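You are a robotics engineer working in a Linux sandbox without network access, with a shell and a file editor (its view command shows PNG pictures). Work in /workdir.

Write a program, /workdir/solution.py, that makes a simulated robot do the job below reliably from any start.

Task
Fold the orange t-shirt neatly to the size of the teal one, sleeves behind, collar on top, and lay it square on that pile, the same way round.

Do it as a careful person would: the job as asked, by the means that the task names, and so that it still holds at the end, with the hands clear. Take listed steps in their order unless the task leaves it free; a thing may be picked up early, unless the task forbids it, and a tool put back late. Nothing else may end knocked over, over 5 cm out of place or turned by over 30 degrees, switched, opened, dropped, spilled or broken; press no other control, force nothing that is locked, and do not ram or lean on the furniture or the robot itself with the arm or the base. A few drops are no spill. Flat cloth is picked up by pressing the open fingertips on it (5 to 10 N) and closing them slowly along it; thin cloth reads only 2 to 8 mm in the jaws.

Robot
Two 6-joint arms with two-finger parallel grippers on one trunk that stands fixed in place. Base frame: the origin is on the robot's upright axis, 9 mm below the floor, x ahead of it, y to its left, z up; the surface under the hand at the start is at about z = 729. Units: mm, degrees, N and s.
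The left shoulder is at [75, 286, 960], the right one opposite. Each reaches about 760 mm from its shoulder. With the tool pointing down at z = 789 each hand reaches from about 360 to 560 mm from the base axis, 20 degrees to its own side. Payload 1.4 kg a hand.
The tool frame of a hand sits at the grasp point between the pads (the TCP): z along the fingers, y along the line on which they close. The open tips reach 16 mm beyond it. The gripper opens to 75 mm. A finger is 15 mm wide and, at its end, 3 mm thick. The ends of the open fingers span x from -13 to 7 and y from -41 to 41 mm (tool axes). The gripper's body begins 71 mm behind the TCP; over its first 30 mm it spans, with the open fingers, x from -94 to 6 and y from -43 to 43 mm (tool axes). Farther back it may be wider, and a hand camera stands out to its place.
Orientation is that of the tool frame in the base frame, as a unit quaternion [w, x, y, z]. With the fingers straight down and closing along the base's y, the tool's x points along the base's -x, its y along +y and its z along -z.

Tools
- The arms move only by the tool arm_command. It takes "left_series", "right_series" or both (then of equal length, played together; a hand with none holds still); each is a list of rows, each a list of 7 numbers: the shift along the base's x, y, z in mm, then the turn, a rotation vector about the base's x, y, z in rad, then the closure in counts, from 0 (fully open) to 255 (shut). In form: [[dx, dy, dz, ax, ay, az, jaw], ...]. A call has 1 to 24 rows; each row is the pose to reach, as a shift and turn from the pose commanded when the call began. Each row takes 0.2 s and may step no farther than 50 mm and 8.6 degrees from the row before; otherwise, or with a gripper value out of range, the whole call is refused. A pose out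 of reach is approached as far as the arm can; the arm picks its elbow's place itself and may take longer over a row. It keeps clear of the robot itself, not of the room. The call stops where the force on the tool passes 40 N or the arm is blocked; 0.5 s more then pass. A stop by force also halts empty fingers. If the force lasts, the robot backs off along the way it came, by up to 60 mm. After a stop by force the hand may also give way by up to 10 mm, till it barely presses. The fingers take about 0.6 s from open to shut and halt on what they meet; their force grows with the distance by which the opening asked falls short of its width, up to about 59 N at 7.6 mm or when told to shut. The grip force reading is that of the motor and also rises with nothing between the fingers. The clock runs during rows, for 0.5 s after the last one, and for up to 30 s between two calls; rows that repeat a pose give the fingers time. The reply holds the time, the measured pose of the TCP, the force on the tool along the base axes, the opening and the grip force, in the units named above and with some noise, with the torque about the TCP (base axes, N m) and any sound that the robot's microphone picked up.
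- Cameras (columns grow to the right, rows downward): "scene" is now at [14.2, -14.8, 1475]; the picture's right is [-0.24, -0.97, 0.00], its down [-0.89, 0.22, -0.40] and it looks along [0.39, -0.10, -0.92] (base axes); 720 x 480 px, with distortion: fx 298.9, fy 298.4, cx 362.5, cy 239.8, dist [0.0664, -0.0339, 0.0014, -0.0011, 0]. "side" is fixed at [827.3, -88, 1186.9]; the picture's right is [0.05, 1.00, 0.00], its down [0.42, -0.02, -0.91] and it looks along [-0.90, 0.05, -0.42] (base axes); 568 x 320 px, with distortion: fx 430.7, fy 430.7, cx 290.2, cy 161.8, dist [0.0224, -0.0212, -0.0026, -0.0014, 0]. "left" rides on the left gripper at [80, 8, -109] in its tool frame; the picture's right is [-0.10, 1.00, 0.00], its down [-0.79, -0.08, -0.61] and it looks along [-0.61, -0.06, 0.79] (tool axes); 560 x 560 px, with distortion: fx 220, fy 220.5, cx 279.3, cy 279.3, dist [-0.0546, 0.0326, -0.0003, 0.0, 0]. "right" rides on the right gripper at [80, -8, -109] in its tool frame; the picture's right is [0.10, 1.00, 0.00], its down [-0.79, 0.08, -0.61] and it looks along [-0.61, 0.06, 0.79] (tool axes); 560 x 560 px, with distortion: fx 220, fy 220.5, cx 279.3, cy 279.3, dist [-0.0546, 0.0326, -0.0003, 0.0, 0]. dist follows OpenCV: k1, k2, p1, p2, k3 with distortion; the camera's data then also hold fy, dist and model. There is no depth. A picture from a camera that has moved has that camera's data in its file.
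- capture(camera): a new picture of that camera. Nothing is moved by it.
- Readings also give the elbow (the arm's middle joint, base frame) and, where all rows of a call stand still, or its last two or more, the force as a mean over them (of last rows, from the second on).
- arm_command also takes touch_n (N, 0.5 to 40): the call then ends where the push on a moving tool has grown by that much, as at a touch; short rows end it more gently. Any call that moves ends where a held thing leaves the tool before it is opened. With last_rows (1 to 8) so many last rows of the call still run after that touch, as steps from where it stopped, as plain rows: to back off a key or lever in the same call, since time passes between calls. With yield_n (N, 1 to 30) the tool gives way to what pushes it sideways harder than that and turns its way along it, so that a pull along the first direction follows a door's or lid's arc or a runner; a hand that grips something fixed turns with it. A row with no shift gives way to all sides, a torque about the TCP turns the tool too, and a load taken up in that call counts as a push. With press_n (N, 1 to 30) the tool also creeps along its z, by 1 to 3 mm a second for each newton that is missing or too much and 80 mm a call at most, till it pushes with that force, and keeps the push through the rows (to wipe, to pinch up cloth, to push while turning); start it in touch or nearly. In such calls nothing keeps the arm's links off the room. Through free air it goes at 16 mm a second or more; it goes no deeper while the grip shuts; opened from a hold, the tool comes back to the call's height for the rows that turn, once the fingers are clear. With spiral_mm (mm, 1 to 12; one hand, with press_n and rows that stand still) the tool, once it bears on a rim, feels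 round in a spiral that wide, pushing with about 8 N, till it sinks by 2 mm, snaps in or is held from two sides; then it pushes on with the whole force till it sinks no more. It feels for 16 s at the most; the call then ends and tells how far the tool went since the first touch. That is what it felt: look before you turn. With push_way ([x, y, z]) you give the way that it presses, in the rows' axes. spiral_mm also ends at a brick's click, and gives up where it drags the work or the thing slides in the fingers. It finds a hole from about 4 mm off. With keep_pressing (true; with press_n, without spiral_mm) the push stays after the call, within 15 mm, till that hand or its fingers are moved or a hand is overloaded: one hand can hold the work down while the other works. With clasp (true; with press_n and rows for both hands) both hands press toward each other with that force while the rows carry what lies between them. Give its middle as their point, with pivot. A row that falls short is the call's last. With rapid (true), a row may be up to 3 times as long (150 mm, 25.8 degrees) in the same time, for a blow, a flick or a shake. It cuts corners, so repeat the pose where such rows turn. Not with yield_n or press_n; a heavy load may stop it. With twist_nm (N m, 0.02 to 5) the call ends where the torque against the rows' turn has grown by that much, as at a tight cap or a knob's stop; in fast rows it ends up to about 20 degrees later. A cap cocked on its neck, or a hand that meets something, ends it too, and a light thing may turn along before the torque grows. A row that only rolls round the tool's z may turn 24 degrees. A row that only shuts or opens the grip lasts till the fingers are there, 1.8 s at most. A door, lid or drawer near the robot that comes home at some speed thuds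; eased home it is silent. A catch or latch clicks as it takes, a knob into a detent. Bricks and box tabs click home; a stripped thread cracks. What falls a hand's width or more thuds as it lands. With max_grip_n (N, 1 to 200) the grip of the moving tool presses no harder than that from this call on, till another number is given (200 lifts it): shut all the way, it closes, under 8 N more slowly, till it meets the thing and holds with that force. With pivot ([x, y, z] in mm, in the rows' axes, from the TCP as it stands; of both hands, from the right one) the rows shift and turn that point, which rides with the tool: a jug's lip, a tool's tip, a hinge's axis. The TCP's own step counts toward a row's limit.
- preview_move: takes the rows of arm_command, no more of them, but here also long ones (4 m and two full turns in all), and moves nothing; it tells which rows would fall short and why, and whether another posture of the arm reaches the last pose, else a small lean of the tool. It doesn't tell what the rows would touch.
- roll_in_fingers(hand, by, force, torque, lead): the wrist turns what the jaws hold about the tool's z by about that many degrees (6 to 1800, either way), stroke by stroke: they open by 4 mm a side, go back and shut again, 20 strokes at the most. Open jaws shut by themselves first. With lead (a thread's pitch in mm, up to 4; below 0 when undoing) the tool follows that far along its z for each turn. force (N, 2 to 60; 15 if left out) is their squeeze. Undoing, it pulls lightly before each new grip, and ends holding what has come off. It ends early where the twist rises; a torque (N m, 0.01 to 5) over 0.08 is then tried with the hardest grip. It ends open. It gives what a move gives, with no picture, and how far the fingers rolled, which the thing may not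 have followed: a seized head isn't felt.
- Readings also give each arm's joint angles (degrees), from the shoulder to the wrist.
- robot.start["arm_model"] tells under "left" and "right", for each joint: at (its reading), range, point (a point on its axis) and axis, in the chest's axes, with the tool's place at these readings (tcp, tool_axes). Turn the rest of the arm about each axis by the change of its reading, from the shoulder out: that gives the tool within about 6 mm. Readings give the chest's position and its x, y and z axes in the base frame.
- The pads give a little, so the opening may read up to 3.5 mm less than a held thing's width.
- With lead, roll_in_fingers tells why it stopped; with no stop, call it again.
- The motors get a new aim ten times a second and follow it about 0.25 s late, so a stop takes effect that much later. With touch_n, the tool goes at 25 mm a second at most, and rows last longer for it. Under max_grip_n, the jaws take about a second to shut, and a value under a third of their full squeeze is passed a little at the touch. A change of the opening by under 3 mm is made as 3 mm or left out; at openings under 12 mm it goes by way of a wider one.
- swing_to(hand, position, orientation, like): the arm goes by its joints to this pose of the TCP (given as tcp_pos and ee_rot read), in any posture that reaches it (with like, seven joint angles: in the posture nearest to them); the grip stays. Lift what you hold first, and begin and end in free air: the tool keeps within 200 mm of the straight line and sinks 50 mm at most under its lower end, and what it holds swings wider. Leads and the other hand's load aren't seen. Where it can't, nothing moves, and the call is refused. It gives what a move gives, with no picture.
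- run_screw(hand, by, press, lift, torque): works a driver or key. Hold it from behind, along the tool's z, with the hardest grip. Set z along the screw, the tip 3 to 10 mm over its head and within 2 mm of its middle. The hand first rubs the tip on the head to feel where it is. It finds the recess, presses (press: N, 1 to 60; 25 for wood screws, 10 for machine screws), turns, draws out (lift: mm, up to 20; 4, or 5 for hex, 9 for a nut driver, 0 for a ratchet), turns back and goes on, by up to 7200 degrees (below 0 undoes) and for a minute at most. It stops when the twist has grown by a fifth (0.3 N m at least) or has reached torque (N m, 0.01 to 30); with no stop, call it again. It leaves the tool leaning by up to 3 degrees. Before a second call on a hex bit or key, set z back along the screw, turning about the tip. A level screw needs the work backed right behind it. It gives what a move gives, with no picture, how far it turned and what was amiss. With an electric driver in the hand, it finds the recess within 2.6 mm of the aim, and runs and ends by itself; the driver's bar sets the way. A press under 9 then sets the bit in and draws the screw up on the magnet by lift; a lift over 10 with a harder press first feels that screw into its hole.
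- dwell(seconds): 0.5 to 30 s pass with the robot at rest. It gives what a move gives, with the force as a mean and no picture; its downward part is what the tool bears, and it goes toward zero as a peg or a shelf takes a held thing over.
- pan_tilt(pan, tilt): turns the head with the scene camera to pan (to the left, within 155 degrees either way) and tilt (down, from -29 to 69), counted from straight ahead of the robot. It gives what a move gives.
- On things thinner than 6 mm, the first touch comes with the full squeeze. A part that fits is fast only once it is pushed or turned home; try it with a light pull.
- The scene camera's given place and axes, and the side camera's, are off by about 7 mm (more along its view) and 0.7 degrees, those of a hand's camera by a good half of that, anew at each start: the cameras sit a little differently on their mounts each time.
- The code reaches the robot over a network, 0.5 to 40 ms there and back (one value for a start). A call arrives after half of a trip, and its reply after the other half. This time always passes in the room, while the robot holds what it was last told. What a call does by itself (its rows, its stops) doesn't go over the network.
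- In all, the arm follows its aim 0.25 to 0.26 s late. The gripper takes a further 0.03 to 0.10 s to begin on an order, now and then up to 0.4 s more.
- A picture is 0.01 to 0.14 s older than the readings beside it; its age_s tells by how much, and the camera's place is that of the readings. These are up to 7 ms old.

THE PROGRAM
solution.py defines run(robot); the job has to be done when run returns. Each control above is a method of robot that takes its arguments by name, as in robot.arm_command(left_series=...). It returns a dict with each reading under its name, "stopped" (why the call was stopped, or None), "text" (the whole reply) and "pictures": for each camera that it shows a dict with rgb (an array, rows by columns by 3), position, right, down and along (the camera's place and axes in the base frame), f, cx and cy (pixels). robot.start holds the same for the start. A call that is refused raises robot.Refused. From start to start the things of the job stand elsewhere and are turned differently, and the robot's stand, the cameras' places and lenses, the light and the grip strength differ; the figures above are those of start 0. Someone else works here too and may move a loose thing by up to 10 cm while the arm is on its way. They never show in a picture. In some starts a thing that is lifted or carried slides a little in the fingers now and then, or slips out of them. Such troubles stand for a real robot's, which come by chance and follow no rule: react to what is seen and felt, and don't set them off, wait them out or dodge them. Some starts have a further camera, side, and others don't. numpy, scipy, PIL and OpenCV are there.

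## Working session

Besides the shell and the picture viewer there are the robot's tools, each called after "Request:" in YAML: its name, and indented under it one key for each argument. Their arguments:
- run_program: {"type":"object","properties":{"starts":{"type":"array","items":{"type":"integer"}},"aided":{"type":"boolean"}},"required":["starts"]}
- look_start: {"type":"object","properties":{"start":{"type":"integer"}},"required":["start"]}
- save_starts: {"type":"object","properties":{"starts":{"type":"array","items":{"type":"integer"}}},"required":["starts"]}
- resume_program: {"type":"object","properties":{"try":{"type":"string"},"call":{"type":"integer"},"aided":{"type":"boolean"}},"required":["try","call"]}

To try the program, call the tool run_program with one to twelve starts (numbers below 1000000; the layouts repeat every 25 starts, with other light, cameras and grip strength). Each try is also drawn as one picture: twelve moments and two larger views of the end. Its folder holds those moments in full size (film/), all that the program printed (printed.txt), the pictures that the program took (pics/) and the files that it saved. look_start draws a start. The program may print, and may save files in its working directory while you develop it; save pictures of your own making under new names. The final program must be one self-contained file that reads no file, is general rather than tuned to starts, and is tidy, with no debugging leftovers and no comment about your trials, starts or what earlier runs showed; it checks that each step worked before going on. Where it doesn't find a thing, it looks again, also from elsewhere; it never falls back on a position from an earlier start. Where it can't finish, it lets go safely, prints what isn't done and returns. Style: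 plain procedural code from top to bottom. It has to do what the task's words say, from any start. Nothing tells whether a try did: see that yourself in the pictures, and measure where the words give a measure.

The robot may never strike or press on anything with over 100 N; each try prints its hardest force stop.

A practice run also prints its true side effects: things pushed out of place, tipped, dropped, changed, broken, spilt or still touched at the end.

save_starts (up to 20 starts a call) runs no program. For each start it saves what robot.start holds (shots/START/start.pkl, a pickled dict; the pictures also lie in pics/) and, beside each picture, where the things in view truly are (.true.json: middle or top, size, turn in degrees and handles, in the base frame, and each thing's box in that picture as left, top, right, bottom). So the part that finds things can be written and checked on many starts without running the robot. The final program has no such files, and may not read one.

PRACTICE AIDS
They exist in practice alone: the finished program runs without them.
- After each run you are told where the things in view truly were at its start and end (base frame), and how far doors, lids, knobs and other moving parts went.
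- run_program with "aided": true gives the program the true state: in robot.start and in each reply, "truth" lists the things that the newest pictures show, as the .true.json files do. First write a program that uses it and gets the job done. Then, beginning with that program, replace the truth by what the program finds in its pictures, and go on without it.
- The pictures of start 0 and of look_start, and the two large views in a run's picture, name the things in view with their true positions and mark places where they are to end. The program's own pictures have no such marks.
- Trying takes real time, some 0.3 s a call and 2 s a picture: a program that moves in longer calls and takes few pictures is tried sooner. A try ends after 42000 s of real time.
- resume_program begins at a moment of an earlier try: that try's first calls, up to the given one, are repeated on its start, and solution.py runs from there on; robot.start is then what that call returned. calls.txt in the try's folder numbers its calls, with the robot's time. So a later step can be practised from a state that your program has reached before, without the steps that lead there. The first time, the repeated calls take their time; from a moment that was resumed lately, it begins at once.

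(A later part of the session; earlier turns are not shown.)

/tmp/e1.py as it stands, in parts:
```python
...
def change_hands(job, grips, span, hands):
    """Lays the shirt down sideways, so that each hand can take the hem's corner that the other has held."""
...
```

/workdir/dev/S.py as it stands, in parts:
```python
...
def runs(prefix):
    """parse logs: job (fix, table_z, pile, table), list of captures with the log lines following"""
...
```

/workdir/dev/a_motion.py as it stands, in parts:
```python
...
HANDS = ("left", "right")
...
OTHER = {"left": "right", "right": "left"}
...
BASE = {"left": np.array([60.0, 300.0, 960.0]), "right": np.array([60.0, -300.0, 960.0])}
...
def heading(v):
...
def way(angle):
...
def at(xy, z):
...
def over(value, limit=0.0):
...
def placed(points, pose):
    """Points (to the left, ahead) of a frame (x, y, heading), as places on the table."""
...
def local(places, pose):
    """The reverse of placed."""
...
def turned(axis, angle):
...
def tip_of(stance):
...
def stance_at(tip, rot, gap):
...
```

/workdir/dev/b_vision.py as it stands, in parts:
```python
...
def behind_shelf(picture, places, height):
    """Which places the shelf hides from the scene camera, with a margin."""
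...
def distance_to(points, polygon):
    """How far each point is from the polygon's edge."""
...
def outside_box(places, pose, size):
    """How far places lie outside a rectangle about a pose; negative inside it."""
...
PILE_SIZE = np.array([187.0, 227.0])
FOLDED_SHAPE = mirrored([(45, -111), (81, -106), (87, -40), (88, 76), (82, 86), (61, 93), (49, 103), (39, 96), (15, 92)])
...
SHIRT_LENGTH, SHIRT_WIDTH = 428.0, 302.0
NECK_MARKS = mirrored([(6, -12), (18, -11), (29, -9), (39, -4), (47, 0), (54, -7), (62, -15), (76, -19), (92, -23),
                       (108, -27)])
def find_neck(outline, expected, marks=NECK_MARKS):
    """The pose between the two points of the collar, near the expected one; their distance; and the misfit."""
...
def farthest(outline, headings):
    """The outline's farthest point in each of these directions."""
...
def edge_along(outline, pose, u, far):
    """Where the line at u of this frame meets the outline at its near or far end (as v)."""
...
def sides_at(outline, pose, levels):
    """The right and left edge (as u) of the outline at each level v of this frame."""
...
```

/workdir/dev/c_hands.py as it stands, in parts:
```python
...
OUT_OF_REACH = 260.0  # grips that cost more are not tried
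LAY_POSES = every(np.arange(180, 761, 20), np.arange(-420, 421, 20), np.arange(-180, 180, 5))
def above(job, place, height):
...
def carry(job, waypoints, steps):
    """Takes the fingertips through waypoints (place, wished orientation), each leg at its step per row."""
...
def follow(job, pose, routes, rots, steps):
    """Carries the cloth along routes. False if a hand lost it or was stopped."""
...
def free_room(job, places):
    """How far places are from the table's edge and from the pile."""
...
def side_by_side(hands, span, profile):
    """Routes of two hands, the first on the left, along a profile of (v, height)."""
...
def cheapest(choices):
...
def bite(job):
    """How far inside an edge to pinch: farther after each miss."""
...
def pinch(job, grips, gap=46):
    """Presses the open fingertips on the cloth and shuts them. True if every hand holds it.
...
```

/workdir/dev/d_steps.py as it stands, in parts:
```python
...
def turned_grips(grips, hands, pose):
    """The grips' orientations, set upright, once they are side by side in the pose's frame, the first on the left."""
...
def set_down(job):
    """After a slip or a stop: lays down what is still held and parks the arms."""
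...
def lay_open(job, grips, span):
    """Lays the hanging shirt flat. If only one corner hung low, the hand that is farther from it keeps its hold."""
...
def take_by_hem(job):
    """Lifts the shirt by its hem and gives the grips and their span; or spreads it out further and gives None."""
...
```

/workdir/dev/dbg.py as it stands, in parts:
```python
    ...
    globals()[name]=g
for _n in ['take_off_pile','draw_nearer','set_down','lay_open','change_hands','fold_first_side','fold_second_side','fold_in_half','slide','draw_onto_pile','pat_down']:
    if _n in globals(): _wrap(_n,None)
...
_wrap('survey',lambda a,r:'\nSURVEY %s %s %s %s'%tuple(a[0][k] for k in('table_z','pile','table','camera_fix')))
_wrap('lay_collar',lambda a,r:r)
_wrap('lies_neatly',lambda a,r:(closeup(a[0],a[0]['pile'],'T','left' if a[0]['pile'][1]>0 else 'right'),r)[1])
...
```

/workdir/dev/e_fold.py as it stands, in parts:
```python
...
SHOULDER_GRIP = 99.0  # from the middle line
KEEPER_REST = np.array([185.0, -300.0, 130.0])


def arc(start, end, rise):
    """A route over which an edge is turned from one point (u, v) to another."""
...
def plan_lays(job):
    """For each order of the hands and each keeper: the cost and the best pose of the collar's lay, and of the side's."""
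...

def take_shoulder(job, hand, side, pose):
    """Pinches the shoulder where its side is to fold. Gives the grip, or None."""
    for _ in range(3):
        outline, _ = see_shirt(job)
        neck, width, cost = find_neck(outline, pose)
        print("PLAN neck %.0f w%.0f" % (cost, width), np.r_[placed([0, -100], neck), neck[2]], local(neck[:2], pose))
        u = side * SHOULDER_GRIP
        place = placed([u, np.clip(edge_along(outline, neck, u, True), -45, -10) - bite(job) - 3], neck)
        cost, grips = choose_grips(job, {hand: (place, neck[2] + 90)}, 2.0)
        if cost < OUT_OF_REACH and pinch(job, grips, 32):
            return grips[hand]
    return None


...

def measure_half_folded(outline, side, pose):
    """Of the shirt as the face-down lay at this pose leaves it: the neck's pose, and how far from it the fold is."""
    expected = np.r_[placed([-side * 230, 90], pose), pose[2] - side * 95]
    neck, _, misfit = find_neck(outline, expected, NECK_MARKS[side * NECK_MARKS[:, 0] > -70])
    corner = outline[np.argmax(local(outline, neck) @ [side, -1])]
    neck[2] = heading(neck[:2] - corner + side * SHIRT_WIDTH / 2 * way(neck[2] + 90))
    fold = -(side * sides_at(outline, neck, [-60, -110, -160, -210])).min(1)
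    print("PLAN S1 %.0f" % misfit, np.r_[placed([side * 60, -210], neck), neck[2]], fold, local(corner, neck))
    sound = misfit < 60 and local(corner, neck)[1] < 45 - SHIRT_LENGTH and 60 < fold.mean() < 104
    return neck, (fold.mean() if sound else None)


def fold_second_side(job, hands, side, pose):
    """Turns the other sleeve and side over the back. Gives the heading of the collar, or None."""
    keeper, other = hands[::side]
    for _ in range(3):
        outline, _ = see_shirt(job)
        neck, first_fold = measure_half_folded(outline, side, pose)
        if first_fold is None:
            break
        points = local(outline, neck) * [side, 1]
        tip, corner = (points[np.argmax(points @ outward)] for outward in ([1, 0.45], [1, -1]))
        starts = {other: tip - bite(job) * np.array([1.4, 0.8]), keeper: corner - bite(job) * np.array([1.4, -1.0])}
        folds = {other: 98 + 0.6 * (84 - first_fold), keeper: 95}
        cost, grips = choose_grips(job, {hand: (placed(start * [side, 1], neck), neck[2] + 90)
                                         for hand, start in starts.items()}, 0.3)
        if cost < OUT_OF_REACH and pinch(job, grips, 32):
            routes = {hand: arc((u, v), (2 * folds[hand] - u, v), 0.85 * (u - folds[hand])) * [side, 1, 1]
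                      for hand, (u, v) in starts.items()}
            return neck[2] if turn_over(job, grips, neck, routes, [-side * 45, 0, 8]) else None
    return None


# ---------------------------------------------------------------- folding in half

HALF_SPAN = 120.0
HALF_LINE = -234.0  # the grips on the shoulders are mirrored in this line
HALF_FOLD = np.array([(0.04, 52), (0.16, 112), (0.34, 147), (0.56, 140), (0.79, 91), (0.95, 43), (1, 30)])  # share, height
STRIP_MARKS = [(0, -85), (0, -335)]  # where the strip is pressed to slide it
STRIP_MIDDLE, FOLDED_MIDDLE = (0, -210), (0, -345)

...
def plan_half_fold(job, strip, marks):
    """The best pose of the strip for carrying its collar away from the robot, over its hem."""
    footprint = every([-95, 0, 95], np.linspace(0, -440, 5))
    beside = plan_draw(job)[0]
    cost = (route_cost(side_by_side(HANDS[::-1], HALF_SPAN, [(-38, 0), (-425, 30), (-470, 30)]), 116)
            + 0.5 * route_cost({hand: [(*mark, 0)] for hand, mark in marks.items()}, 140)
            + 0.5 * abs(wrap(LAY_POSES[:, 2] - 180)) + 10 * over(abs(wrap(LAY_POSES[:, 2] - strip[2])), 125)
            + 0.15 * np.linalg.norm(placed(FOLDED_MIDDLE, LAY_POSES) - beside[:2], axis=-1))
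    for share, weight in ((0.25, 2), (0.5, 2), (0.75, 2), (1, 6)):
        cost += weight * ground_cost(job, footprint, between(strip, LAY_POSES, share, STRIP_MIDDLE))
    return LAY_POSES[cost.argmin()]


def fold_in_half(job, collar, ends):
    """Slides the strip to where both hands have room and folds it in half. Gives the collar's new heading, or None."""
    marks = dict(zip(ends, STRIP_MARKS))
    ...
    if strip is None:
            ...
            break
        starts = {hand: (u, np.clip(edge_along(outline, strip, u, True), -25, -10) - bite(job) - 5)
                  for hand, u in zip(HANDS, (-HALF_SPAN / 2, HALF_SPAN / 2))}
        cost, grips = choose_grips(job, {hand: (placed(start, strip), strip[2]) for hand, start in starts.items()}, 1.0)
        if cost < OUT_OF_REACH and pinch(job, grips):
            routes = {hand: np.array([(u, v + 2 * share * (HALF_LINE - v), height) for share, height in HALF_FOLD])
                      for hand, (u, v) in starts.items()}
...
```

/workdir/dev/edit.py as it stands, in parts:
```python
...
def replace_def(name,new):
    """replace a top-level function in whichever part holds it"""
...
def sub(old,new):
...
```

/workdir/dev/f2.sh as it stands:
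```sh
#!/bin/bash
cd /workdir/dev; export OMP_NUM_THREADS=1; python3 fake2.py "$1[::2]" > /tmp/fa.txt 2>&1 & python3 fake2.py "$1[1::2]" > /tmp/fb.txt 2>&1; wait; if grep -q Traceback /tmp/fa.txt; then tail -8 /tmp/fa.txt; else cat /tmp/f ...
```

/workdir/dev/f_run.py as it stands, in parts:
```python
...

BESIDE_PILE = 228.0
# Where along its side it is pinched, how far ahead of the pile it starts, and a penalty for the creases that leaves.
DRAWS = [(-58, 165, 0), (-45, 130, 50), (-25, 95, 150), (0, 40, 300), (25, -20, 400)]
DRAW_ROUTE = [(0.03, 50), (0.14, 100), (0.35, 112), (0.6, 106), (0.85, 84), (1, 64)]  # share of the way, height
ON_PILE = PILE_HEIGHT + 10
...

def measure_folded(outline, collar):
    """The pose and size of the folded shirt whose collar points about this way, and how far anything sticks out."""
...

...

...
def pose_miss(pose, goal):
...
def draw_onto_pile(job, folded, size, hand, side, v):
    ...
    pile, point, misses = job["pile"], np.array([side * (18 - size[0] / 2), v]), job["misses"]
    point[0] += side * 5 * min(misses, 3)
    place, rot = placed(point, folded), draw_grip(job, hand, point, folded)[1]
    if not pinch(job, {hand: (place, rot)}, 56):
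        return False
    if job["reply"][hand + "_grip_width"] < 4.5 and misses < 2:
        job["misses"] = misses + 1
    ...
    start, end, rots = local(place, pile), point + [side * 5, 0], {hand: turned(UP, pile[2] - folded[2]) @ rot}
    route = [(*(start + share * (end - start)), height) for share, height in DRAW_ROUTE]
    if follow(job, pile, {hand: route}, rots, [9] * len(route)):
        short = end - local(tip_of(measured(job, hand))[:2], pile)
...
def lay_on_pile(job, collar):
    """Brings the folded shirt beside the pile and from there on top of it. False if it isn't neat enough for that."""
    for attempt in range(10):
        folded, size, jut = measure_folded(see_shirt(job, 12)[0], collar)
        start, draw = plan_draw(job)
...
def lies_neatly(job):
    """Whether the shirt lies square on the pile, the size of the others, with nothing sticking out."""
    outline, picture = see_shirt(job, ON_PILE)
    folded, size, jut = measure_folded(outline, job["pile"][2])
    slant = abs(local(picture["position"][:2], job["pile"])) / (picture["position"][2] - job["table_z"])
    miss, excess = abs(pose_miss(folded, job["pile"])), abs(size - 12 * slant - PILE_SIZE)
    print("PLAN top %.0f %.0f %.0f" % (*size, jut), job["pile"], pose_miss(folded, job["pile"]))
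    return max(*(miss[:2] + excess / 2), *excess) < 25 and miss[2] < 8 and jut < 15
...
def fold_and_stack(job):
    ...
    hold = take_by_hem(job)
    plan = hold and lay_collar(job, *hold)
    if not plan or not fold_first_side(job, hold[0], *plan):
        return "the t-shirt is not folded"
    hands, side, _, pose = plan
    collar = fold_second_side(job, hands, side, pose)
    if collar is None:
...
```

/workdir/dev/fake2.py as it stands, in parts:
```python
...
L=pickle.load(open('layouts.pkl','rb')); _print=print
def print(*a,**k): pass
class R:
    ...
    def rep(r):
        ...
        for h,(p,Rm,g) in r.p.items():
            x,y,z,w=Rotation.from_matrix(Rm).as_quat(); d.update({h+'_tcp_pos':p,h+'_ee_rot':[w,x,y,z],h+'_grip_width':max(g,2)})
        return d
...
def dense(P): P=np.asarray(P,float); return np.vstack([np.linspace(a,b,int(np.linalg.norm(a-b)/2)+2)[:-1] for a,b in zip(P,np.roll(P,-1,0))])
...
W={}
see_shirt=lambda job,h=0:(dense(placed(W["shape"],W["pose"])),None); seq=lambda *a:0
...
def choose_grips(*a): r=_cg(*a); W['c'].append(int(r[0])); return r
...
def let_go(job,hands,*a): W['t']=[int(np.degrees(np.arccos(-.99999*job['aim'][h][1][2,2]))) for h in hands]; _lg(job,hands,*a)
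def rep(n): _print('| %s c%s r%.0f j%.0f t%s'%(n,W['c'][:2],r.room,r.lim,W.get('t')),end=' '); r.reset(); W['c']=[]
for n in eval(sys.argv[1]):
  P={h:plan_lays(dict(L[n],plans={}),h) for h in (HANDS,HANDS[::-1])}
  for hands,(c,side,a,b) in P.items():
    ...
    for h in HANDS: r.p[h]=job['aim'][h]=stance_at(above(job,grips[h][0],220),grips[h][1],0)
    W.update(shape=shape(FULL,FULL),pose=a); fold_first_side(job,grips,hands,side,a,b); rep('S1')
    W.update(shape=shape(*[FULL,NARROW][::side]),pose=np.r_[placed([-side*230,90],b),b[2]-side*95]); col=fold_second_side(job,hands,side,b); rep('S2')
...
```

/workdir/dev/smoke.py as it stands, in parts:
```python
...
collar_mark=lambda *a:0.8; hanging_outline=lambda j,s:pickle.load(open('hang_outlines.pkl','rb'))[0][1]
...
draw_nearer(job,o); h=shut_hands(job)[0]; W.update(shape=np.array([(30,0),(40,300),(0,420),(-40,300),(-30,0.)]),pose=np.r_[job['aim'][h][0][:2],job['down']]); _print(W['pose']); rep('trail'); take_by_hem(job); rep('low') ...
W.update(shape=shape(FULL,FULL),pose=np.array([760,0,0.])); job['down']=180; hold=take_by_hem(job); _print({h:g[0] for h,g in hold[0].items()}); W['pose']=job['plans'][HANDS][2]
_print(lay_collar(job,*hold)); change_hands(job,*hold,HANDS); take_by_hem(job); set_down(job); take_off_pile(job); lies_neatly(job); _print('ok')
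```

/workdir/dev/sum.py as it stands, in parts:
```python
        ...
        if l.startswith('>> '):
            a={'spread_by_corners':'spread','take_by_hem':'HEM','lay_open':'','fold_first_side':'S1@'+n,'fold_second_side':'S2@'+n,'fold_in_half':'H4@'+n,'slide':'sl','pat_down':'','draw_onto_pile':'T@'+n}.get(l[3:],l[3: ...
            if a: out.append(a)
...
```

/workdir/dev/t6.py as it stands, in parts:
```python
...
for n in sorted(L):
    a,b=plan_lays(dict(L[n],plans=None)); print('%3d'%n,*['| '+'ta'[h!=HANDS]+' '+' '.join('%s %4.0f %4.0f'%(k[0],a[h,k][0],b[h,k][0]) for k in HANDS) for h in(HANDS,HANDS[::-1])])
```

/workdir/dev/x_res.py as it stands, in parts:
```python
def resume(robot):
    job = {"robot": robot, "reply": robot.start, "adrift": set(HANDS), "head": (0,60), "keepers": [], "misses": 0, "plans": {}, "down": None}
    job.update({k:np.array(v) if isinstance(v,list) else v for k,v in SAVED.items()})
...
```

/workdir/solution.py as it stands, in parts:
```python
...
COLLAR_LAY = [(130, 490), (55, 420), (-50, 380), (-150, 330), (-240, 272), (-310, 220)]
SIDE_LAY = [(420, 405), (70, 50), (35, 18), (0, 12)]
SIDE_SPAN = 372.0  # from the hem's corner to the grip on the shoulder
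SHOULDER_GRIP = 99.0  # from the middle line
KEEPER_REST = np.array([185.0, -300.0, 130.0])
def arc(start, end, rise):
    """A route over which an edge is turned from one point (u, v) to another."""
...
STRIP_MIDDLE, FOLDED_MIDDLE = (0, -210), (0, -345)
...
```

```bash
cd /workdir/dev; cat > /tmp/e6.py <<'EOF'
import sys; sys.path.insert(0,'/workdir/dev')
from edit import *
sub('KEEPER_REST = np.array([185.0, -300.0, 130.0])\n','''KEEPER_REST = np.array([185.0, -300.0, 130.0])
FRONT, UNCLEAR, BACK = 1, 0, -1  # which face of the shirt is up
FLIP_COST = 150.0  # for a side lay that leaves the front up and has to be repeated from the other side
''')
replace_def('lay_collar','''
def choose_side_lay(job, hands, keeper, face):
    """After this lay of the collar: the cost, the hands' order and the pose of the side's lay, and the face then up."""
    choices = []
    for order, next_face in ((hands, -face), (hands[::-1], face)):
        cost, pose = plan_lays(job)[1][order, keeper]
        choices.append((cost + FLIP_COST * (next_face == FRONT), order, pose, next_face))
    return cheapest(choices)


def lay_collar(job, grips, span):
    """Lays the shirt's top down. Gives the hands' order, the keeper, the pose and the face that is up; or None."""
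    wished = tuple(grips)
    for attempt in range(2):
        _, hands, keeper, pose = cheapest(
            (cost + choose_side_lay(job, hands, keeper, FRONT)[0] + 150 * (hands != wished), hands, keeper, pose)
            for (hands, keeper), (cost, pose) in plan_lays(job)[0].items())
        upright = turned_grips(grips, hands, pose)
        splayed = {hand: turned(at(way(pose[2]), 0), tilt) @ upright[hand] for hand, tilt in zip(hands, (-25, 25))}
        if not (follow(job, pose, side_by_side(hands, span, COLLAR_LAY[:1]), upright, [45])
                and follow(job, pose, side_by_side(hands, span, COLLAR_LAY[1:]), splayed, [35, 40, 40, 40, 35])):
            set_down(job)
            return None
        outline, picture = see_shirt(job)
        neck, width, misfit = find_neck(outline, pose)
        mark = collar_mark(picture, neck, job["table_z"] + 6)
        print("PLAN collar %.0f w%.0f m%.2f" % (misfit, width, mark), np.r_[placed([0, -100], neck), neck[2]], local(neck[:2], pose), pose, keeper)
        if misfit < 60 and 72 < width < 116 and not 0.4 < mark < 0.5:
            return hands, keeper, pose, FRONT if mark > 0.45 else BACK
        if attempt > 0 and misfit < 105:
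            return hands, keeper, pose, UNCLEAR
        carry(job, {hand: [(above(job, tip_of(job["aim"][hand]), 490), upright[hand])] for hand in HANDS}, [55])
        wished = hands[::-1] if mark < 0.4 else hands
    lay_open(job, grips, span)
    return None
''')
replace_def('take_shoulder','''
def shoulder_spot(job, outline, neck, side):
    """The place on the shoulder where its side is to fold, and the heading to close along."""
    u = side * SHOULDER_GRIP
    return placed([u, np.clip(edge_along(outline, neck, u, True), -55, -10) - bite(job) - 4], neck), neck[2] + 90


def take_shoulder(job, hand, side, pose):
    """Pinches the shoulder of the top that was laid at this pose. Gives the grip, or None."""
    for _ in range(4):
        outline, _ = see_shirt(job)
        neck, width, cost = find_neck(outline, pose)
        print("PLAN neck %.0f w%.0f" % (cost, width), np.r_[placed([0, -100], neck), neck[2]], local(neck[:2], pose))
        cost, grips = choose_grips(job, {hand: shoulder_spot(job, outline, neck, side)}, 2.0)
        if cost < OUT_OF_REACH and pinch(job, grips, 42):
            return grips[hand]
    return None


def lay_side(job, grips, hands, side, pose):
    """Lifts the shirt by hem corner and shoulder, lays it flat and turns that corner in. False if a hand lost it."""
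    raised = {hand: [(above(job, place, max(height, tip_of(job["aim"][hand])[2] - job["table_z"])), rot)
                     for height in (60, 190, 330)] for hand, (place, rot) in grips.items()}
    rots, corner = turned_grips(grips, hands, pose), np.array([side * SIDE_SPAN / 2, 0])
    done = (carry(job, raised, [35, 55, 55])
            and follow(job, pose, side_by_side(hands, SIDE_SPAN, SIDE_LAY[:1]), rots, [45])
            and follow(job, pose, side_by_side(hands, SIDE_SPAN, SIDE_LAY[1:]), rots, [65, 30, 20])
            and follow(job, pose, {hands[::side][0]: arc(corner, corner + [-side * 2, 110], 52)}, rots, [25] * 6))
    if done:
        let_go(job, HANDS, 34)
    else:
        set_down(job)
    return done
''')
replace_def('fold_first_side','')
replace_def('measure_half_folded','''
def measure_half_folded(outline, side, pose):
    """Of the shirt as the side's lay leaves it: the neck's pose, or None; how far from the middle line the fold runs."""
    expected = np.r_[placed([-side * 230, 90], pose), pose[2] - side * 95]
    neck, _, misfit = find_neck(outline, expected, NECK_MARKS[side * NECK_MARKS[:, 0] > -70])
    corner = outline[np.argmax(local(outline, neck) @ [side, -1])]
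    neck[2] = heading(neck[:2] - corner + side * SHIRT_WIDTH / 2 * way(neck[2] + 90))
    fold = -(side * sides_at(outline, neck, [-70, -130, -190, -370])).min(1)
    print("PLAN S1 %.0f" % misfit, np.r_[placed([side * 60, -210], neck), neck[2]], fold, local(corner, neck))
    return (neck if misfit < 60 and local(corner, neck)[1] < 45 - SHIRT_LENGTH else None), fold


def take_open_side(job, hands, side, pose):
    """Pinches the hem's corner and the shoulder on the side that lies open. Gives the grips, or None."""
    keeper, other = hands[::side]
    for _ in range(3):
        outline, _ = see_shirt(job)
        neck, _ = measure_half_folded(outline, side, pose)
        if neck is None:
            break
        inward = neck[2] - side * 45
        corner = farthest(outline, inward + 180) + (bite(job) + 8) * way(inward)
        cost, grips = choose_grips(job, {keeper: (corner, inward), other: shoulder_spot(job, outline, neck, side)}, 1.0)
        if cost < OUT_OF_REACH and pinch(job, grips, 42):
            return grips
    return None


def fold_first_side(job, grips, hands, keeper, pose, face):
    """Lays the shirt face down with one side over its back. Gives the hands' order, the side and the pose; or None."""
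    side = 1 if hands[0] == keeper else -1
    rest, rots = KEEPER_REST * [side, 1, 1], turned_grips(grips, hands, pose)
    let_go(job, [OTHER[keeper]])
    shoulder = follow(job, pose, {keeper: [rest]}, rots, [40]) and take_shoulder(job, OTHER[keeper], side, pose)
    if not shoulder:
        set_down(job)
        return None
    grips = {keeper: (placed(rest, pose), rots[keeper]), OTHER[keeper]: shoulder}
    _, hands, pose, face = choose_side_lay(job, hands, keeper, face)
    side = 1 if hands[0] == keeper else -1
    for lays in range(1, 5):
        if not grips or not lay_side(job, grips, hands, side, pose):
            break
        outline, picture = see_shirt(job)
        neck, fold = measure_half_folded(outline, side, pose)
        if neck is not None:
            print("PLAN face", face, collar_mark(picture, neck, job["table_z"] + 6))
            if collar_mark(picture, neck, job["table_z"] + 6) > (0.6 if face == BACK else 0.45):
                face = FRONT
            elif face == BACK and 66 < fold[:3].mean() < 104:
                return hands, side, pose
        grips, face = lays < 4 and take_open_side(job, hands, side, pose), BACK if face == FRONT else FRONT
        job["down"] = None if grips else pose[2]
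    return None
''')
sub('''        if first_fold is None:
            break''','''        if neck is None:
            break''')
sub('folds = {other: 98 + 0.6 * (84 - first_fold), keeper: 95}','folds = {other: np.clip(186 - first_fold[:3].mean(), 90, 112), keeper: np.clip(174 - first_fold[3], 92, 106)}')
sub('''pinch(job, grips, 32):
            routes''','''pinch(job, grips, 42):
            routes''')
sub('-25, -10) - bite(job) - 5)','-25, -10) - bite(job) - 3)')
sub('''        if cost < OUT_OF_REACH and pinch(job, grips):
            routes''','''        outer_finger_lower = turned(at(way(strip[2] + 90), 0), 5)
        if cost < OUT_OF_REACH and pinch(job, {hand: (place, outer_finger_lower @ rot) for hand, (place, rot) in grips.items()}, 44):
            routes''')
sub('''            + 0.15 * np.linalg.norm(placed(FOLDED_MIDDLE, LAY_POSES) - beside[:2], axis=-1))''','''            + 0.15 * np.linalg.norm(placed(FOLDED_MIDDLE, LAY_POSES) - beside[:2], axis=-1)
            + sum(8 * over(15, free_room(job, placed((u, 0), LAY_POSES))) for u in (-70, 70)))''')
# stacking
sub('(-45, 130, 50), (-25, 95, 150)','(-45, 130, 60), (-25, 95, 170)')
replace_def('measure_folded','''
def measure_folded(job, collar, height):
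    """The pose and size of the folded shirt whose collar points about this way, and how far anything sticks out."""
    outline, picture = see_shirt(job, height)
    edge = outline[~behind_shelf(picture, outline, job["table_z"] + height)][::3]
    shape = (FOLDED_SHAPE - FOLDED_SHAPE.min(0)) / np.ptp(FOLDED_SHAPE, axis=0) - 0.5

    def misses(guess):
        return np.r_[distance_to(local(edge, guess), shape * guess[3:]), 20 * over(abs(guess[2] - collar), 35),
                     (guess[3:] - FOLDED_SIZE) / 12]

    fits = [least_squares(misses, np.r_[outline.mean(0), collar + turn, FOLDED_SIZE], loss="soft_l1", f_scale=3, max_nfev=40)
            for turn in (-25, 0, 25)]
    best = min(fits, key=lambda fit: fit.cost).x
    return best[:3], best[3:], outside_box(outline, best, best[3:]).max()
''')
sub('BESIDE_PILE = 228.0','FOLDED_SIZE = np.array([187.0, 217.0])\nBESIDE_PILE = 228.0')
sub('measure_folded(see_shirt(job, 12)[0], collar)','measure_folded(job, collar, 12)')
sub('''    outline, picture = see_shirt(job, ON_PILE)
    folded, size, jut = measure_folded(outline, job["pile"][2])
    slant = abs(local(picture["position"][:2], job["pile"])) / (picture["position"][2] - job["table_z"])
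    miss, excess = abs(pose_miss(folded, job["pile"])), abs(size - 12 * slant - PILE_SIZE)
''','''    folded, size, jut = measure_folded(job, job["pile"][2], ON_PILE)
    miss, excess = abs(pose_miss(folded, job["pile"])), abs(size - PILE_SIZE)
''')
sub('''    point[0] += side * 5 * min(misses, 3)
''','')
sub('if not pinch(job, {hand: (place, rot)}, 56):','if not pinch(job, {hand: (place, rot)}, 60 if misses else 56):')
sub('< 4.5 and misses < 2','< 5.5 and misses < 2')
sub('''    route = [(*(start + share * (end - start)), height) for share, height in DRAW_ROUTE]
''','''    sag = 0.06 * over(np.linalg.norm(place - BASE[hand][:2]), 450)
    route = [(*(start + share * (end - start)), height + sag * (share < 1)) for share, height in DRAW_ROUTE]
''')
EOF
python3 /tmp/e6.py; python3 - <<'EOF'
s=open('/workdir/dev/fake2.py').read()
s=s[:s.index('for n in eval(sys.argv[1]):')]+'''see_shirt=lambda job,h=0:(dense(placed(W["shape"],W["pose"])),{'position':np.array([14,0,1475.])}); collar_mark=lambda *a:.3
_ls=lay_side
def lay_side(job,grips,hands,side,b):
    _ls(job,grips,hands,side,b); rep('S1'+'ta'[hands!=HANDS]); W.update(shape=shape(*[FULL,NARROW][::side]),pose=np.r_[placed([-side*230,90],b),b[2]-side*95]); return True
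for n in eval(sys.argv[1]):
    r=R(); job=dict(L[n],robot=r,reply=r.rep(),aim=dict(r.p),adrift=set(),misses=0,plans=None); W.update(c=[],n=0)
    _,hands,keeper,a=cheapest((cost+choose_side_lay(job,hands,keeper,FRONT)[0]+150*(hands!=HANDS),hands,keeper,pose) for (hands,keeper),(cost,pose) in plan_lays(job)[0].items())
    _print('%2d'%n,'ta'[hands!=HANDS],keeper[0],end=' ')
    grips=choose_grips(job,{h:(placed([s*145,-310],a),a[2]-s*45) for h,s in zip(hands,(1,-1))},.3)[1]; W['c']=[]
    for h in HANDS: r.p[h]=job['aim'][h]=stance_at(above(job,grips[h][0],220),grips[h][1],0)
    W.update(shape=shape(FULL,FULL),pose=np.r_[placed([0,-25],a),a[2]]); lay=fold_first_side(job,grips,hands,keeper,a,FRONT if hands==HANDS else BACK)
    col=lay and fold_second_side(job,*lay); rep('S2')
    W.update(shape=shape(NARROW,NARROW)); f=col and fold_in_half(job,W['pose'][2],lay[0][::-lay[1]]); rep('H')
    if f is not None: W.update(shape=FOLDED_SHAPE,pose=np.r_[placed([0,-345],W["pose"]),f],n=0); _print(W["pose"].astype(int),end=""); _print(lay_on_pile(job,f),W['n'],end='')
    _print(flush=True)
'''
open('/workdir/dev/fake2.py','w').write(s.replace("max(g,2)","max(g,7)").replace(" t%s'%(n,W['c'][:2],r.room,r.lim,W.get('t'))","'%(n,W['c'][:2],r.room,r.lim)"))
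import sys; sys.path.insert(0,'/workdir/dev')
from edit import *
sub('''    plan = hold and lay_collar(job, *hold)
    if not plan or not fold_first_side(job, hold[0], *plan):
        return "the t-shirt is not folded"
    hands, side, _, pose = plan
''','''    collar_lay = hold and lay_collar(job, *hold)
    side_lay = collar_lay and fold_first_side(job, hold[0], *collar_lay)
    if not side_lay:
        return "the t-shirt is not folded"
    hands, side, pose = side_lay
''')
s=open('/workdir/dev/smoke.py').read()
s=s.replace("plans={}","plans=None").replace("job['plans'][HANDS][2]","plan_lays(job)[0][HANDS,'left'][1]").replace(" change_hands(job,*hold,HANDS); take_by_hem(job);","")
open('/workdir/dev/smoke.py','w').write(s)
EOF
sed -i 's/"plans": {}/"plans": None/' x_res.py; sed -i "s/'change_hands',/'lay_side',/" dbg.py; sed -i "s/'slide':'sl',/'slide':'sl','lay_side':'side',/" sum.py; python3 smoke.py | tail -2;  ./f2.sh "[1,2,6,8,9,10,11,12,13,16,17,19,20,21,112,315]" | cut -c1-230
```

```text
(('left', 'right'), 'left', array([560., -20.,   0.]), 1)
ok
 1 t l | S1t c[17] r49 j4 | S2 c[35] r73 j7 | H c[45] r22 j5 [563  30   5]True 1
 2 t r | S1a c[18] r37 j4 | S1a c[12] r132 j4 | S2 c[8] r68 j4 | H c[41] r22 j5 [599  20 350]True 1
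 6 t r | S1a c[17] r42 j4 | S1a c[12] r135 j4 | S2 c[8] r68 j5 | H c[45] r22 j4 [605 -19   0]True 1
 8 t l | S1t c[17] r49 j4 | S2 c[31] r127 j8 | H c[44] r20 j5 [552 -54  25]True 1
 9 t r | S1a c[18] r54 j4 | S1a c[11] r185 j4 | S2 c[8] r75 j7 | H c[40] r21 j4 [573 -49 345]True 1
10 t l | S1a c[18] r46 j4 | S1a c[12] r131 j4 | S2 c[8] r74 j6 | H c[65] r20 j2 [558 -47  29]True 1
11 t l | S1a c[17] r42 j4 | S1a c[11] r185 j4 | S2 c[8] r73 j4 | H c[99] r20 j4 [503 103  45]True 1
12 a r | S1t c[5] r16 j-28 | S2 c[42] r56 j4 | H c[49] r21 j4 [552 174 335]True 1
13 t r | S1t c[17] r49 j4 | S2 c[28] r62 j5 | H c[45] r19 j5 [565 -39   0]True 1
16 a r | S1t c[4] r35 j-27 | S2 c[28] r46 j4 | H c[78] r19 j5 [538 207 330]True 1
17 t r | S1a c[18] r50 j4 | S1a c[10] r185 j4 | S2 c[8] r74 j4 | H c[45] r20 j4 [605   0   0]True 1
19 t r | S1t c[10] r42 j4 | S2 c[40] r61 j4 | H c[68] r19 j4 [503  56 315]True 1
20 t r | S1t c[13] r44 j5 | S2 c[13] r103 j4 | H c[82] r18 j4 [457 -42 305]True 1
21 t r | S1t c[8] r44 j4 | S2 c[28] r76 j4 | H c[42] r22 j0 [604 118 320]True 1
112 t l | S1a c[26] r20 j4 | S1a c[23] r40 j4 | S2 c[10] r72 j5 | H c[54] r23 j2 [592 -94  25]True 1
315 t l | S1a c[17] r45 j4 | S1a c[12] r131 j5 | S2 c[8] r59 j4 | H c[45] r22 j6 [573 -30  15]True 1
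```

```bash
cd /workdir/dev; ls; wc -l [a-f]_*.py x_res.py; cat build.sh; cat a_motion.py
```

```text
S.py
a_motion.py
b_vision.py
bak
build.sh
c_hands.py
common.py
d_steps.py
dbg.py
e_fold.py
edit.py
f2.sh
f_run.py
fake.py
fake2.py
fake3.py
g1.py
g2.py
h1.py
hang_outlines.pkl
l1.py
last.sh
lay.py
layouts.pkl
lg.sh
mkres.py
ms.py
old
p1.py
p2.py
pa.py
pe.py
pl.py
pv.py
quiet.py
raw.py
row.py
seq.py
show.py
sm2.py
smoke.py
steps.py
sum.py
t1.py
t2.py
t3.py
t4.py
t5.py
t6.py
tr.py
tv.py
v1.py
v10.py
v11.py
v12.py
v2.py
v3.py
v4.py
v5.py
v6.py
v7.py
v8.py
v9.py
ws.py
x_fling.py
x_full.py
x_guard.py
x_h4.py
x_head.py
x_job.py
x_p.py
x_res.py
x_survey.py
x_t.py
x_v.py
x_y.py
  231 a_motion.py
  254 b_vision.py
  242 c_hands.py
  260 d_steps.py
  296 e_fold.py
  189 f_run.py
   27 x_res.py
 1499 total
#!/bin/bash
cd /workdir/dev; cat [a-f]_*.py "$@" dbg.py > ../solution.py; python3 -c "import sys; sys.path.insert(0,'/workdir'); sys.dont_write_bytecode=True; import solution"
"""Folds the orange t-shirt and lays it on the pile of folded shirts.

Lengths are in mm, angles in degrees, places in the robot's base frame.
"""
import itertools

import cv2
import numpy as np
from scipy import ndimage
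from scipy.optimize import least_squares
from scipy.spatial.transform import Rotation

# ---------------------------------------------------------------- the robot

HANDS = ("left", "right")
SIDE = {"left": 1.0, "right": -1.0}
OTHER = {"left": "right", "right": "left"}
UP = np.array([0.0, 0.0, 1.0])
BASE = {"left": np.array([60.0, 300.0, 960.0]), "right": np.array([60.0, -300.0, 960.0])}
SHOULDER_OUT, UPPER_ARM, FOREARM, FOREARM_BEND = 20.0, 264.0, 252.3, 13.76
WRIST, TOOL, TOOL_OFFSET = 74.0, 166.3, 44.0
JOINT_LOW = np.array([-140.0, -85.0, 28.0, -86.0, -84.0, -115.0])
JOINT_HIGH = np.array([140.0, 115.0, 165.0, 86.0, 84.0, 115.0])
TIP = np.array([-3.0, 0.0, 13.0])  # middle of the fingertips, in tool axes
# The hand's bulk as balls (x, y, z in tool axes, radius): fingers, body, wrist, camera.
HAND_BALLS = np.array([[0, 0, -10, 14], [-15, 0, -45, 30], [-44, 0, -85, 52], [-44, 0, -125, 36],
                       [-44, 0, -170, 48], [80, 0, -109, 24], [30, 0, -100, 12]], float)
ARM_BALLS = np.array([[-140], [-70], [0], [70], [130], [190], [252]], float)  # their distances from the elbow
# Round each ball of hand and arm, the room that the other arm's balls must keep out of.
GUARD_RADII = np.array([28, 44, 62, 52, 84, 24, 12, 62, 80, 76, 72, 64, 58, 64], float)
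SHELF_MIDDLE = np.array([-50.0, 0.0, 863.0])  # the shelf that carries the arms
SHELF_HALF = np.array([200.0, 420.0, 30.0])


# ---------------------------------------------------------------- geometry

def unit(v):
    return v / (np.linalg.norm(v, axis=-1, keepdims=True) + 1e-12)


def wrap(angle):
    return (angle + 180.0) % 360.0 - 180.0


def heading(v):
    return np.degrees(np.arctan2(v[..., 1], v[..., 0]))


def way(angle):
    return np.stack([np.cos(np.radians(angle)), np.sin(np.radians(angle))], -1)


def at(xy, z):
    return np.array([xy[0], xy[1], z], float)


def over(value, limit=0.0):
    return np.maximum(0.0, value - limit)


def placed(points, pose):
    """Points (to the left, ahead) of a frame (x, y, heading), as places on the table."""
    points, pose = np.asarray(points, float), np.asarray(pose, float)
    return (pose[..., :2] + points[..., :1] * way(pose[..., 2] + 90)
            + points[..., 1:2] * way(pose[..., 2]))


def local(places, pose):
    """The reverse of placed."""
    return (places - pose[:2]) @ np.stack([way(pose[2] + 90), way(pose[2])], -1)


def angle_between(rots, others):
    """The turn from each orientation of one stack to each of another."""
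    trace = rots.reshape(-1, 9) @ others.reshape(-1, 9).T
    return np.degrees(np.arccos(np.clip((trace - 1) / 2, -1, 1)))


def turned(axis, angle):
    return Rotation.from_rotvec(np.multiply.outer(angle, axis), degrees=True).as_matrix()


def tool_rot(yaw, lean=0.0, bank=0.0):
    """Fingers down, the back of the hand facing yaw; the tips lean that way, and bank to its left."""
    yaw, lean, bank = np.broadcast_arrays(yaw, lean, bank)
    angles = np.stack([yaw, 180.0 - lean, -bank], -1).reshape(-1, 3)
    return Rotation.from_euler("ZYX", angles, degrees=True).as_matrix().reshape(yaw.shape + (3, 3))


def joints_for(hand, pos, rot):
    """Joint angles for a stack of tool poses; beyond reach the elbow angle leaves its range."""
    x, z = rot[..., 0], rot[..., 2]
    wrist = pos - TOOL * z - TOOL_OFFSET * x - BASE[hand]
    yaw = np.arctan2(wrist[..., 1], wrist[..., 0])
    out = np.stack([np.cos(yaw), np.sin(yaw), 0 * yaw], -1)
    pitch = np.arctan2((z * out).sum(-1), z[..., 2]) % (2 * np.pi)
    bank = np.arcsin(np.clip((z * np.cross(UP, out)).sum(-1), -1, 1))
    r = np.hypot(wrist[..., 0], wrist[..., 1]) - SHOULDER_OUT - WRIST * np.sin(pitch)
    h = wrist[..., 2] - WRIST * np.cos(pitch)
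    c = (r * r + h * h - UPPER_ARM ** 2 - FOREARM ** 2) / (2 * UPPER_ARM * FOREARM)
    bend = np.arccos(np.clip(c, -1, 1)) - over(c, 1)
    shoulder = np.arctan2(r, h) - np.arctan2(FOREARM * np.sin(bend), UPPER_ARM + FOREARM * np.cos(bend))
    elbow = bend + np.radians(FOREARM_BEND)
    x0 = np.cos(pitch)[..., None] * out - np.sin(pitch)[..., None] * UP
    roll = np.arctan2((np.cross(x0, x) * z).sum(-1), (x0 * x).sum(-1))
    return np.degrees(np.stack([yaw, shoulder, elbow, pitch - shoulder - elbow, bank, roll], -1))


def pose_for(hand, joints):
    """The tool pose at these joint angles."""
    yaw, shoulder, elbow, flex, bank, roll = np.radians(joints)
    out = np.array([np.cos(yaw), np.sin(yaw), 0])
    pitch = shoulder + elbow + flex
    slopes = np.array([shoulder, shoulder + elbow - np.radians(FOREARM_BEND), pitch, pitch + np.pi / 2])
    upper, fore, link, x0 = np.outer(np.sin(slopes), out) + np.outer(np.cos(slopes), UP)
    wrist = BASE[hand] + SHOULDER_OUT * out + UPPER_ARM * upper + FOREARM * fore + WRIST * link
    z = np.cos(bank) * link + np.sin(bank) * np.cross(UP, out)
    x = np.cos(roll) * x0 + np.sin(roll) * np.cross(z, x0)
    return wrist + TOOL * z + TOOL_OFFSET * x, np.stack([x, np.cross(z, x), z], -1)


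def joint_room(hand, pos, rot):
    """How far the tightest joint is from its end."""
    joints = joints_for(hand, pos, rot)
    return np.minimum(joints - JOINT_LOW, JOINT_HIGH - joints).min(-1)


def ball_places(pos, rot):
    return pos[..., None, :] + np.einsum("...ij,kj->...ki", rot, HAND_BALLS[:, :3])


def arm_balls(hand, pos, rot):
    """The places of the balls that stand for the hand and the arm."""
    yaw, shoulder, elbow = np.moveaxis(np.radians(joints_for(hand, pos, rot)[..., :3, None, None]), -3, 0)
    out = np.cos(yaw) * [1, 0, 0] + np.sin(yaw) * [0, 1, 0]
    upper, fore = (np.sin(slope) * out + np.cos(slope) * UP
                   for slope in (shoulder, shoulder + elbow - np.radians(FOREARM_BEND)))
    arm = BASE[hand] + SHOULDER_OUT * out + (UPPER_ARM - over(-ARM_BALLS)) * upper + over(ARM_BALLS) * fore
    return np.concatenate([ball_places(pos, rot), arm], -2)


def room_between(balls, others):
    """The clearance between two arms, or between those of two stacks."""
    squares = ((balls ** 2).sum(-1)[..., None] + (others ** 2).sum(-1)[..., None, :]
               - 2 * balls @ np.swapaxes(others, -1, -2))
    return (np.sqrt(over(squares)) - GUARD_RADII[:, None] - GUARD_RADII).min((-2, -1))


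# ---------------------------------------------------------------- moving the arms
# A stance is (place of the TCP, orientation, opening). job["aim"] holds each hand's commanded one.

def measured(job, hand):
    w, x, y, z = job["reply"][hand + "_ee_rot"]
    return np.array(job["reply"][hand + "_tcp_pos"], float), Rotation.from_quat([x, y, z, w]).as_matrix()


def tip_of(stance):
    return stance[0] + stance[1] @ TIP


def stance_at(tip, rot, gap):
    return tip - rot @ TIP, rot, gap


def rows_needed(start, goal, step, turn):
    share = max(np.linalg.norm(goal[0] - start[0]) / step, angle_between(start[1], goal[1]).item() / turn)
    return max(1, int(np.ceil(share)))


def line(start, goal, rows):
    """Evenly spaced stances that lead from one stance to another."""
    turn = Rotation.from_matrix(goal[1] @ start[1].T).as_rotvec()
    return [(start[0] + (goal[0] - start[0]) * s, Rotation.from_rotvec(turn * s).as_matrix() @ start[1], goal[2])
            for s in np.arange(1, rows + 1) / rows]


def play(job, paths):
    """Takes the hands through equally long lists of stances. False if the robot stopped on the way."""
    rows = {hand: [job["aim"][hand]] for hand in paths}
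    for goals in zip(*paths.values()):
        count = max(rows_needed(rows[hand][-1], goal, 125, 22) for hand, goal in zip(paths, goals))
        for hand, goal in zip(paths, goals):
            rows[hand] += line(rows[hand][-1], goal, count)
    series = {}
    for hand, (first, *rest) in rows.items():
        series[hand + "_series"] = [
            np.r_[pos - first[0], Rotation.from_matrix(rot @ first[1].T).as_rotvec(),
                  np.clip(255 * (1 - gap / 75), 0, 255)].tolist() for pos, rot, gap in rest[:24]]
    reply = job["reply"] = job["robot"].arm_command(**series, rapid=True)
    job["aim"].update({hand: path[:25][-1] for hand, path in rows.items()})
    miss = max(np.linalg.norm(measured(job, hand)[0] - job["aim"][hand][0]) for hand in rows)
    if reply["stopped"] or ("out of reach" in reply["text"] and miss > 40):
        job["aim"].update({hand: (*measured(job, hand), job["aim"][hand][2]) for hand in rows})
        job["adrift"].update(rows)
        return False
    rest = {hand: path[25:] for hand, path in rows.items() if len(path) > 25}
    return not rest or play(job, rest)


def set_gap(job, hands, gap):
    return play(job, {hand: [(*job["aim"][hand][:2], gap)] for hand in hands})


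def travel(job, goals):
    """Moves through free air, by the joints, to a stance for each hand."""
    starts = {hand: joints_for(hand, *job["aim"][hand][:2]) for hand in HANDS}
    changes = {hand: joints_for(hand, *goals.get(hand, job["aim"][hand])[:2]) - starts[hand] for hand in HANDS}
    count = 1 + int(max(np.linalg.norm(change / [12, 12, 12, 18, 18, 20]) for change in changes.values()))
    shares = np.arange(1, count + 1)[:, None] / count
    # An arm may swing round, and roll its wrist, early or late on the way.
    timings = [shares + shares * (1 - shares) * [swing, 0, 0, 0, 0, roll]
               for swing, roll in itertools.product((0, 1, -1), repeat=2)]
    paths = {hand: [[pose_for(hand, starts[hand] + share * changes[hand]) for share in timing] for timing in timings]
             for hand in HANDS}
    left, right = (np.array([arm_balls(hand, *map(np.array, zip(*path))) for path in paths[hand]]) for hand in HANDS)
    cost = (over(30, room_between(left[:, None], right)) ** 2).sum(-1)
    picks = dict(zip(HANDS, np.unravel_index(cost.argmin(), cost.shape)))
    return play(job, {hand: [(*pose, goals[hand][2]) for pose in paths[hand][picks[hand]]] for hand in goals})


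def park(job):
    """Takes the open hands out of the scene camera's view of the table."""
    goals = {hand: (*pose_for(hand, [SIDE[hand] * 62, 0, 100, 70, 0, 0]), job["aim"][hand][2])
             for hand in HANDS if job["aim"][hand][2] > 0}
    if not travel(job, goals):
        travel(job, goals)
    for hand in sorted(job["adrift"] & set(goals)):
        x, y, z, w = Rotation.from_matrix(goals[hand][1]).as_quat().tolist()
        job["reply"] = job["robot"].swing_to(hand=hand, position=goals[hand][0].tolist(), orientation=[w, x, y, z])
        job["aim"][hand] = goals[hand]
        job["adrift"].remove(hand)
```

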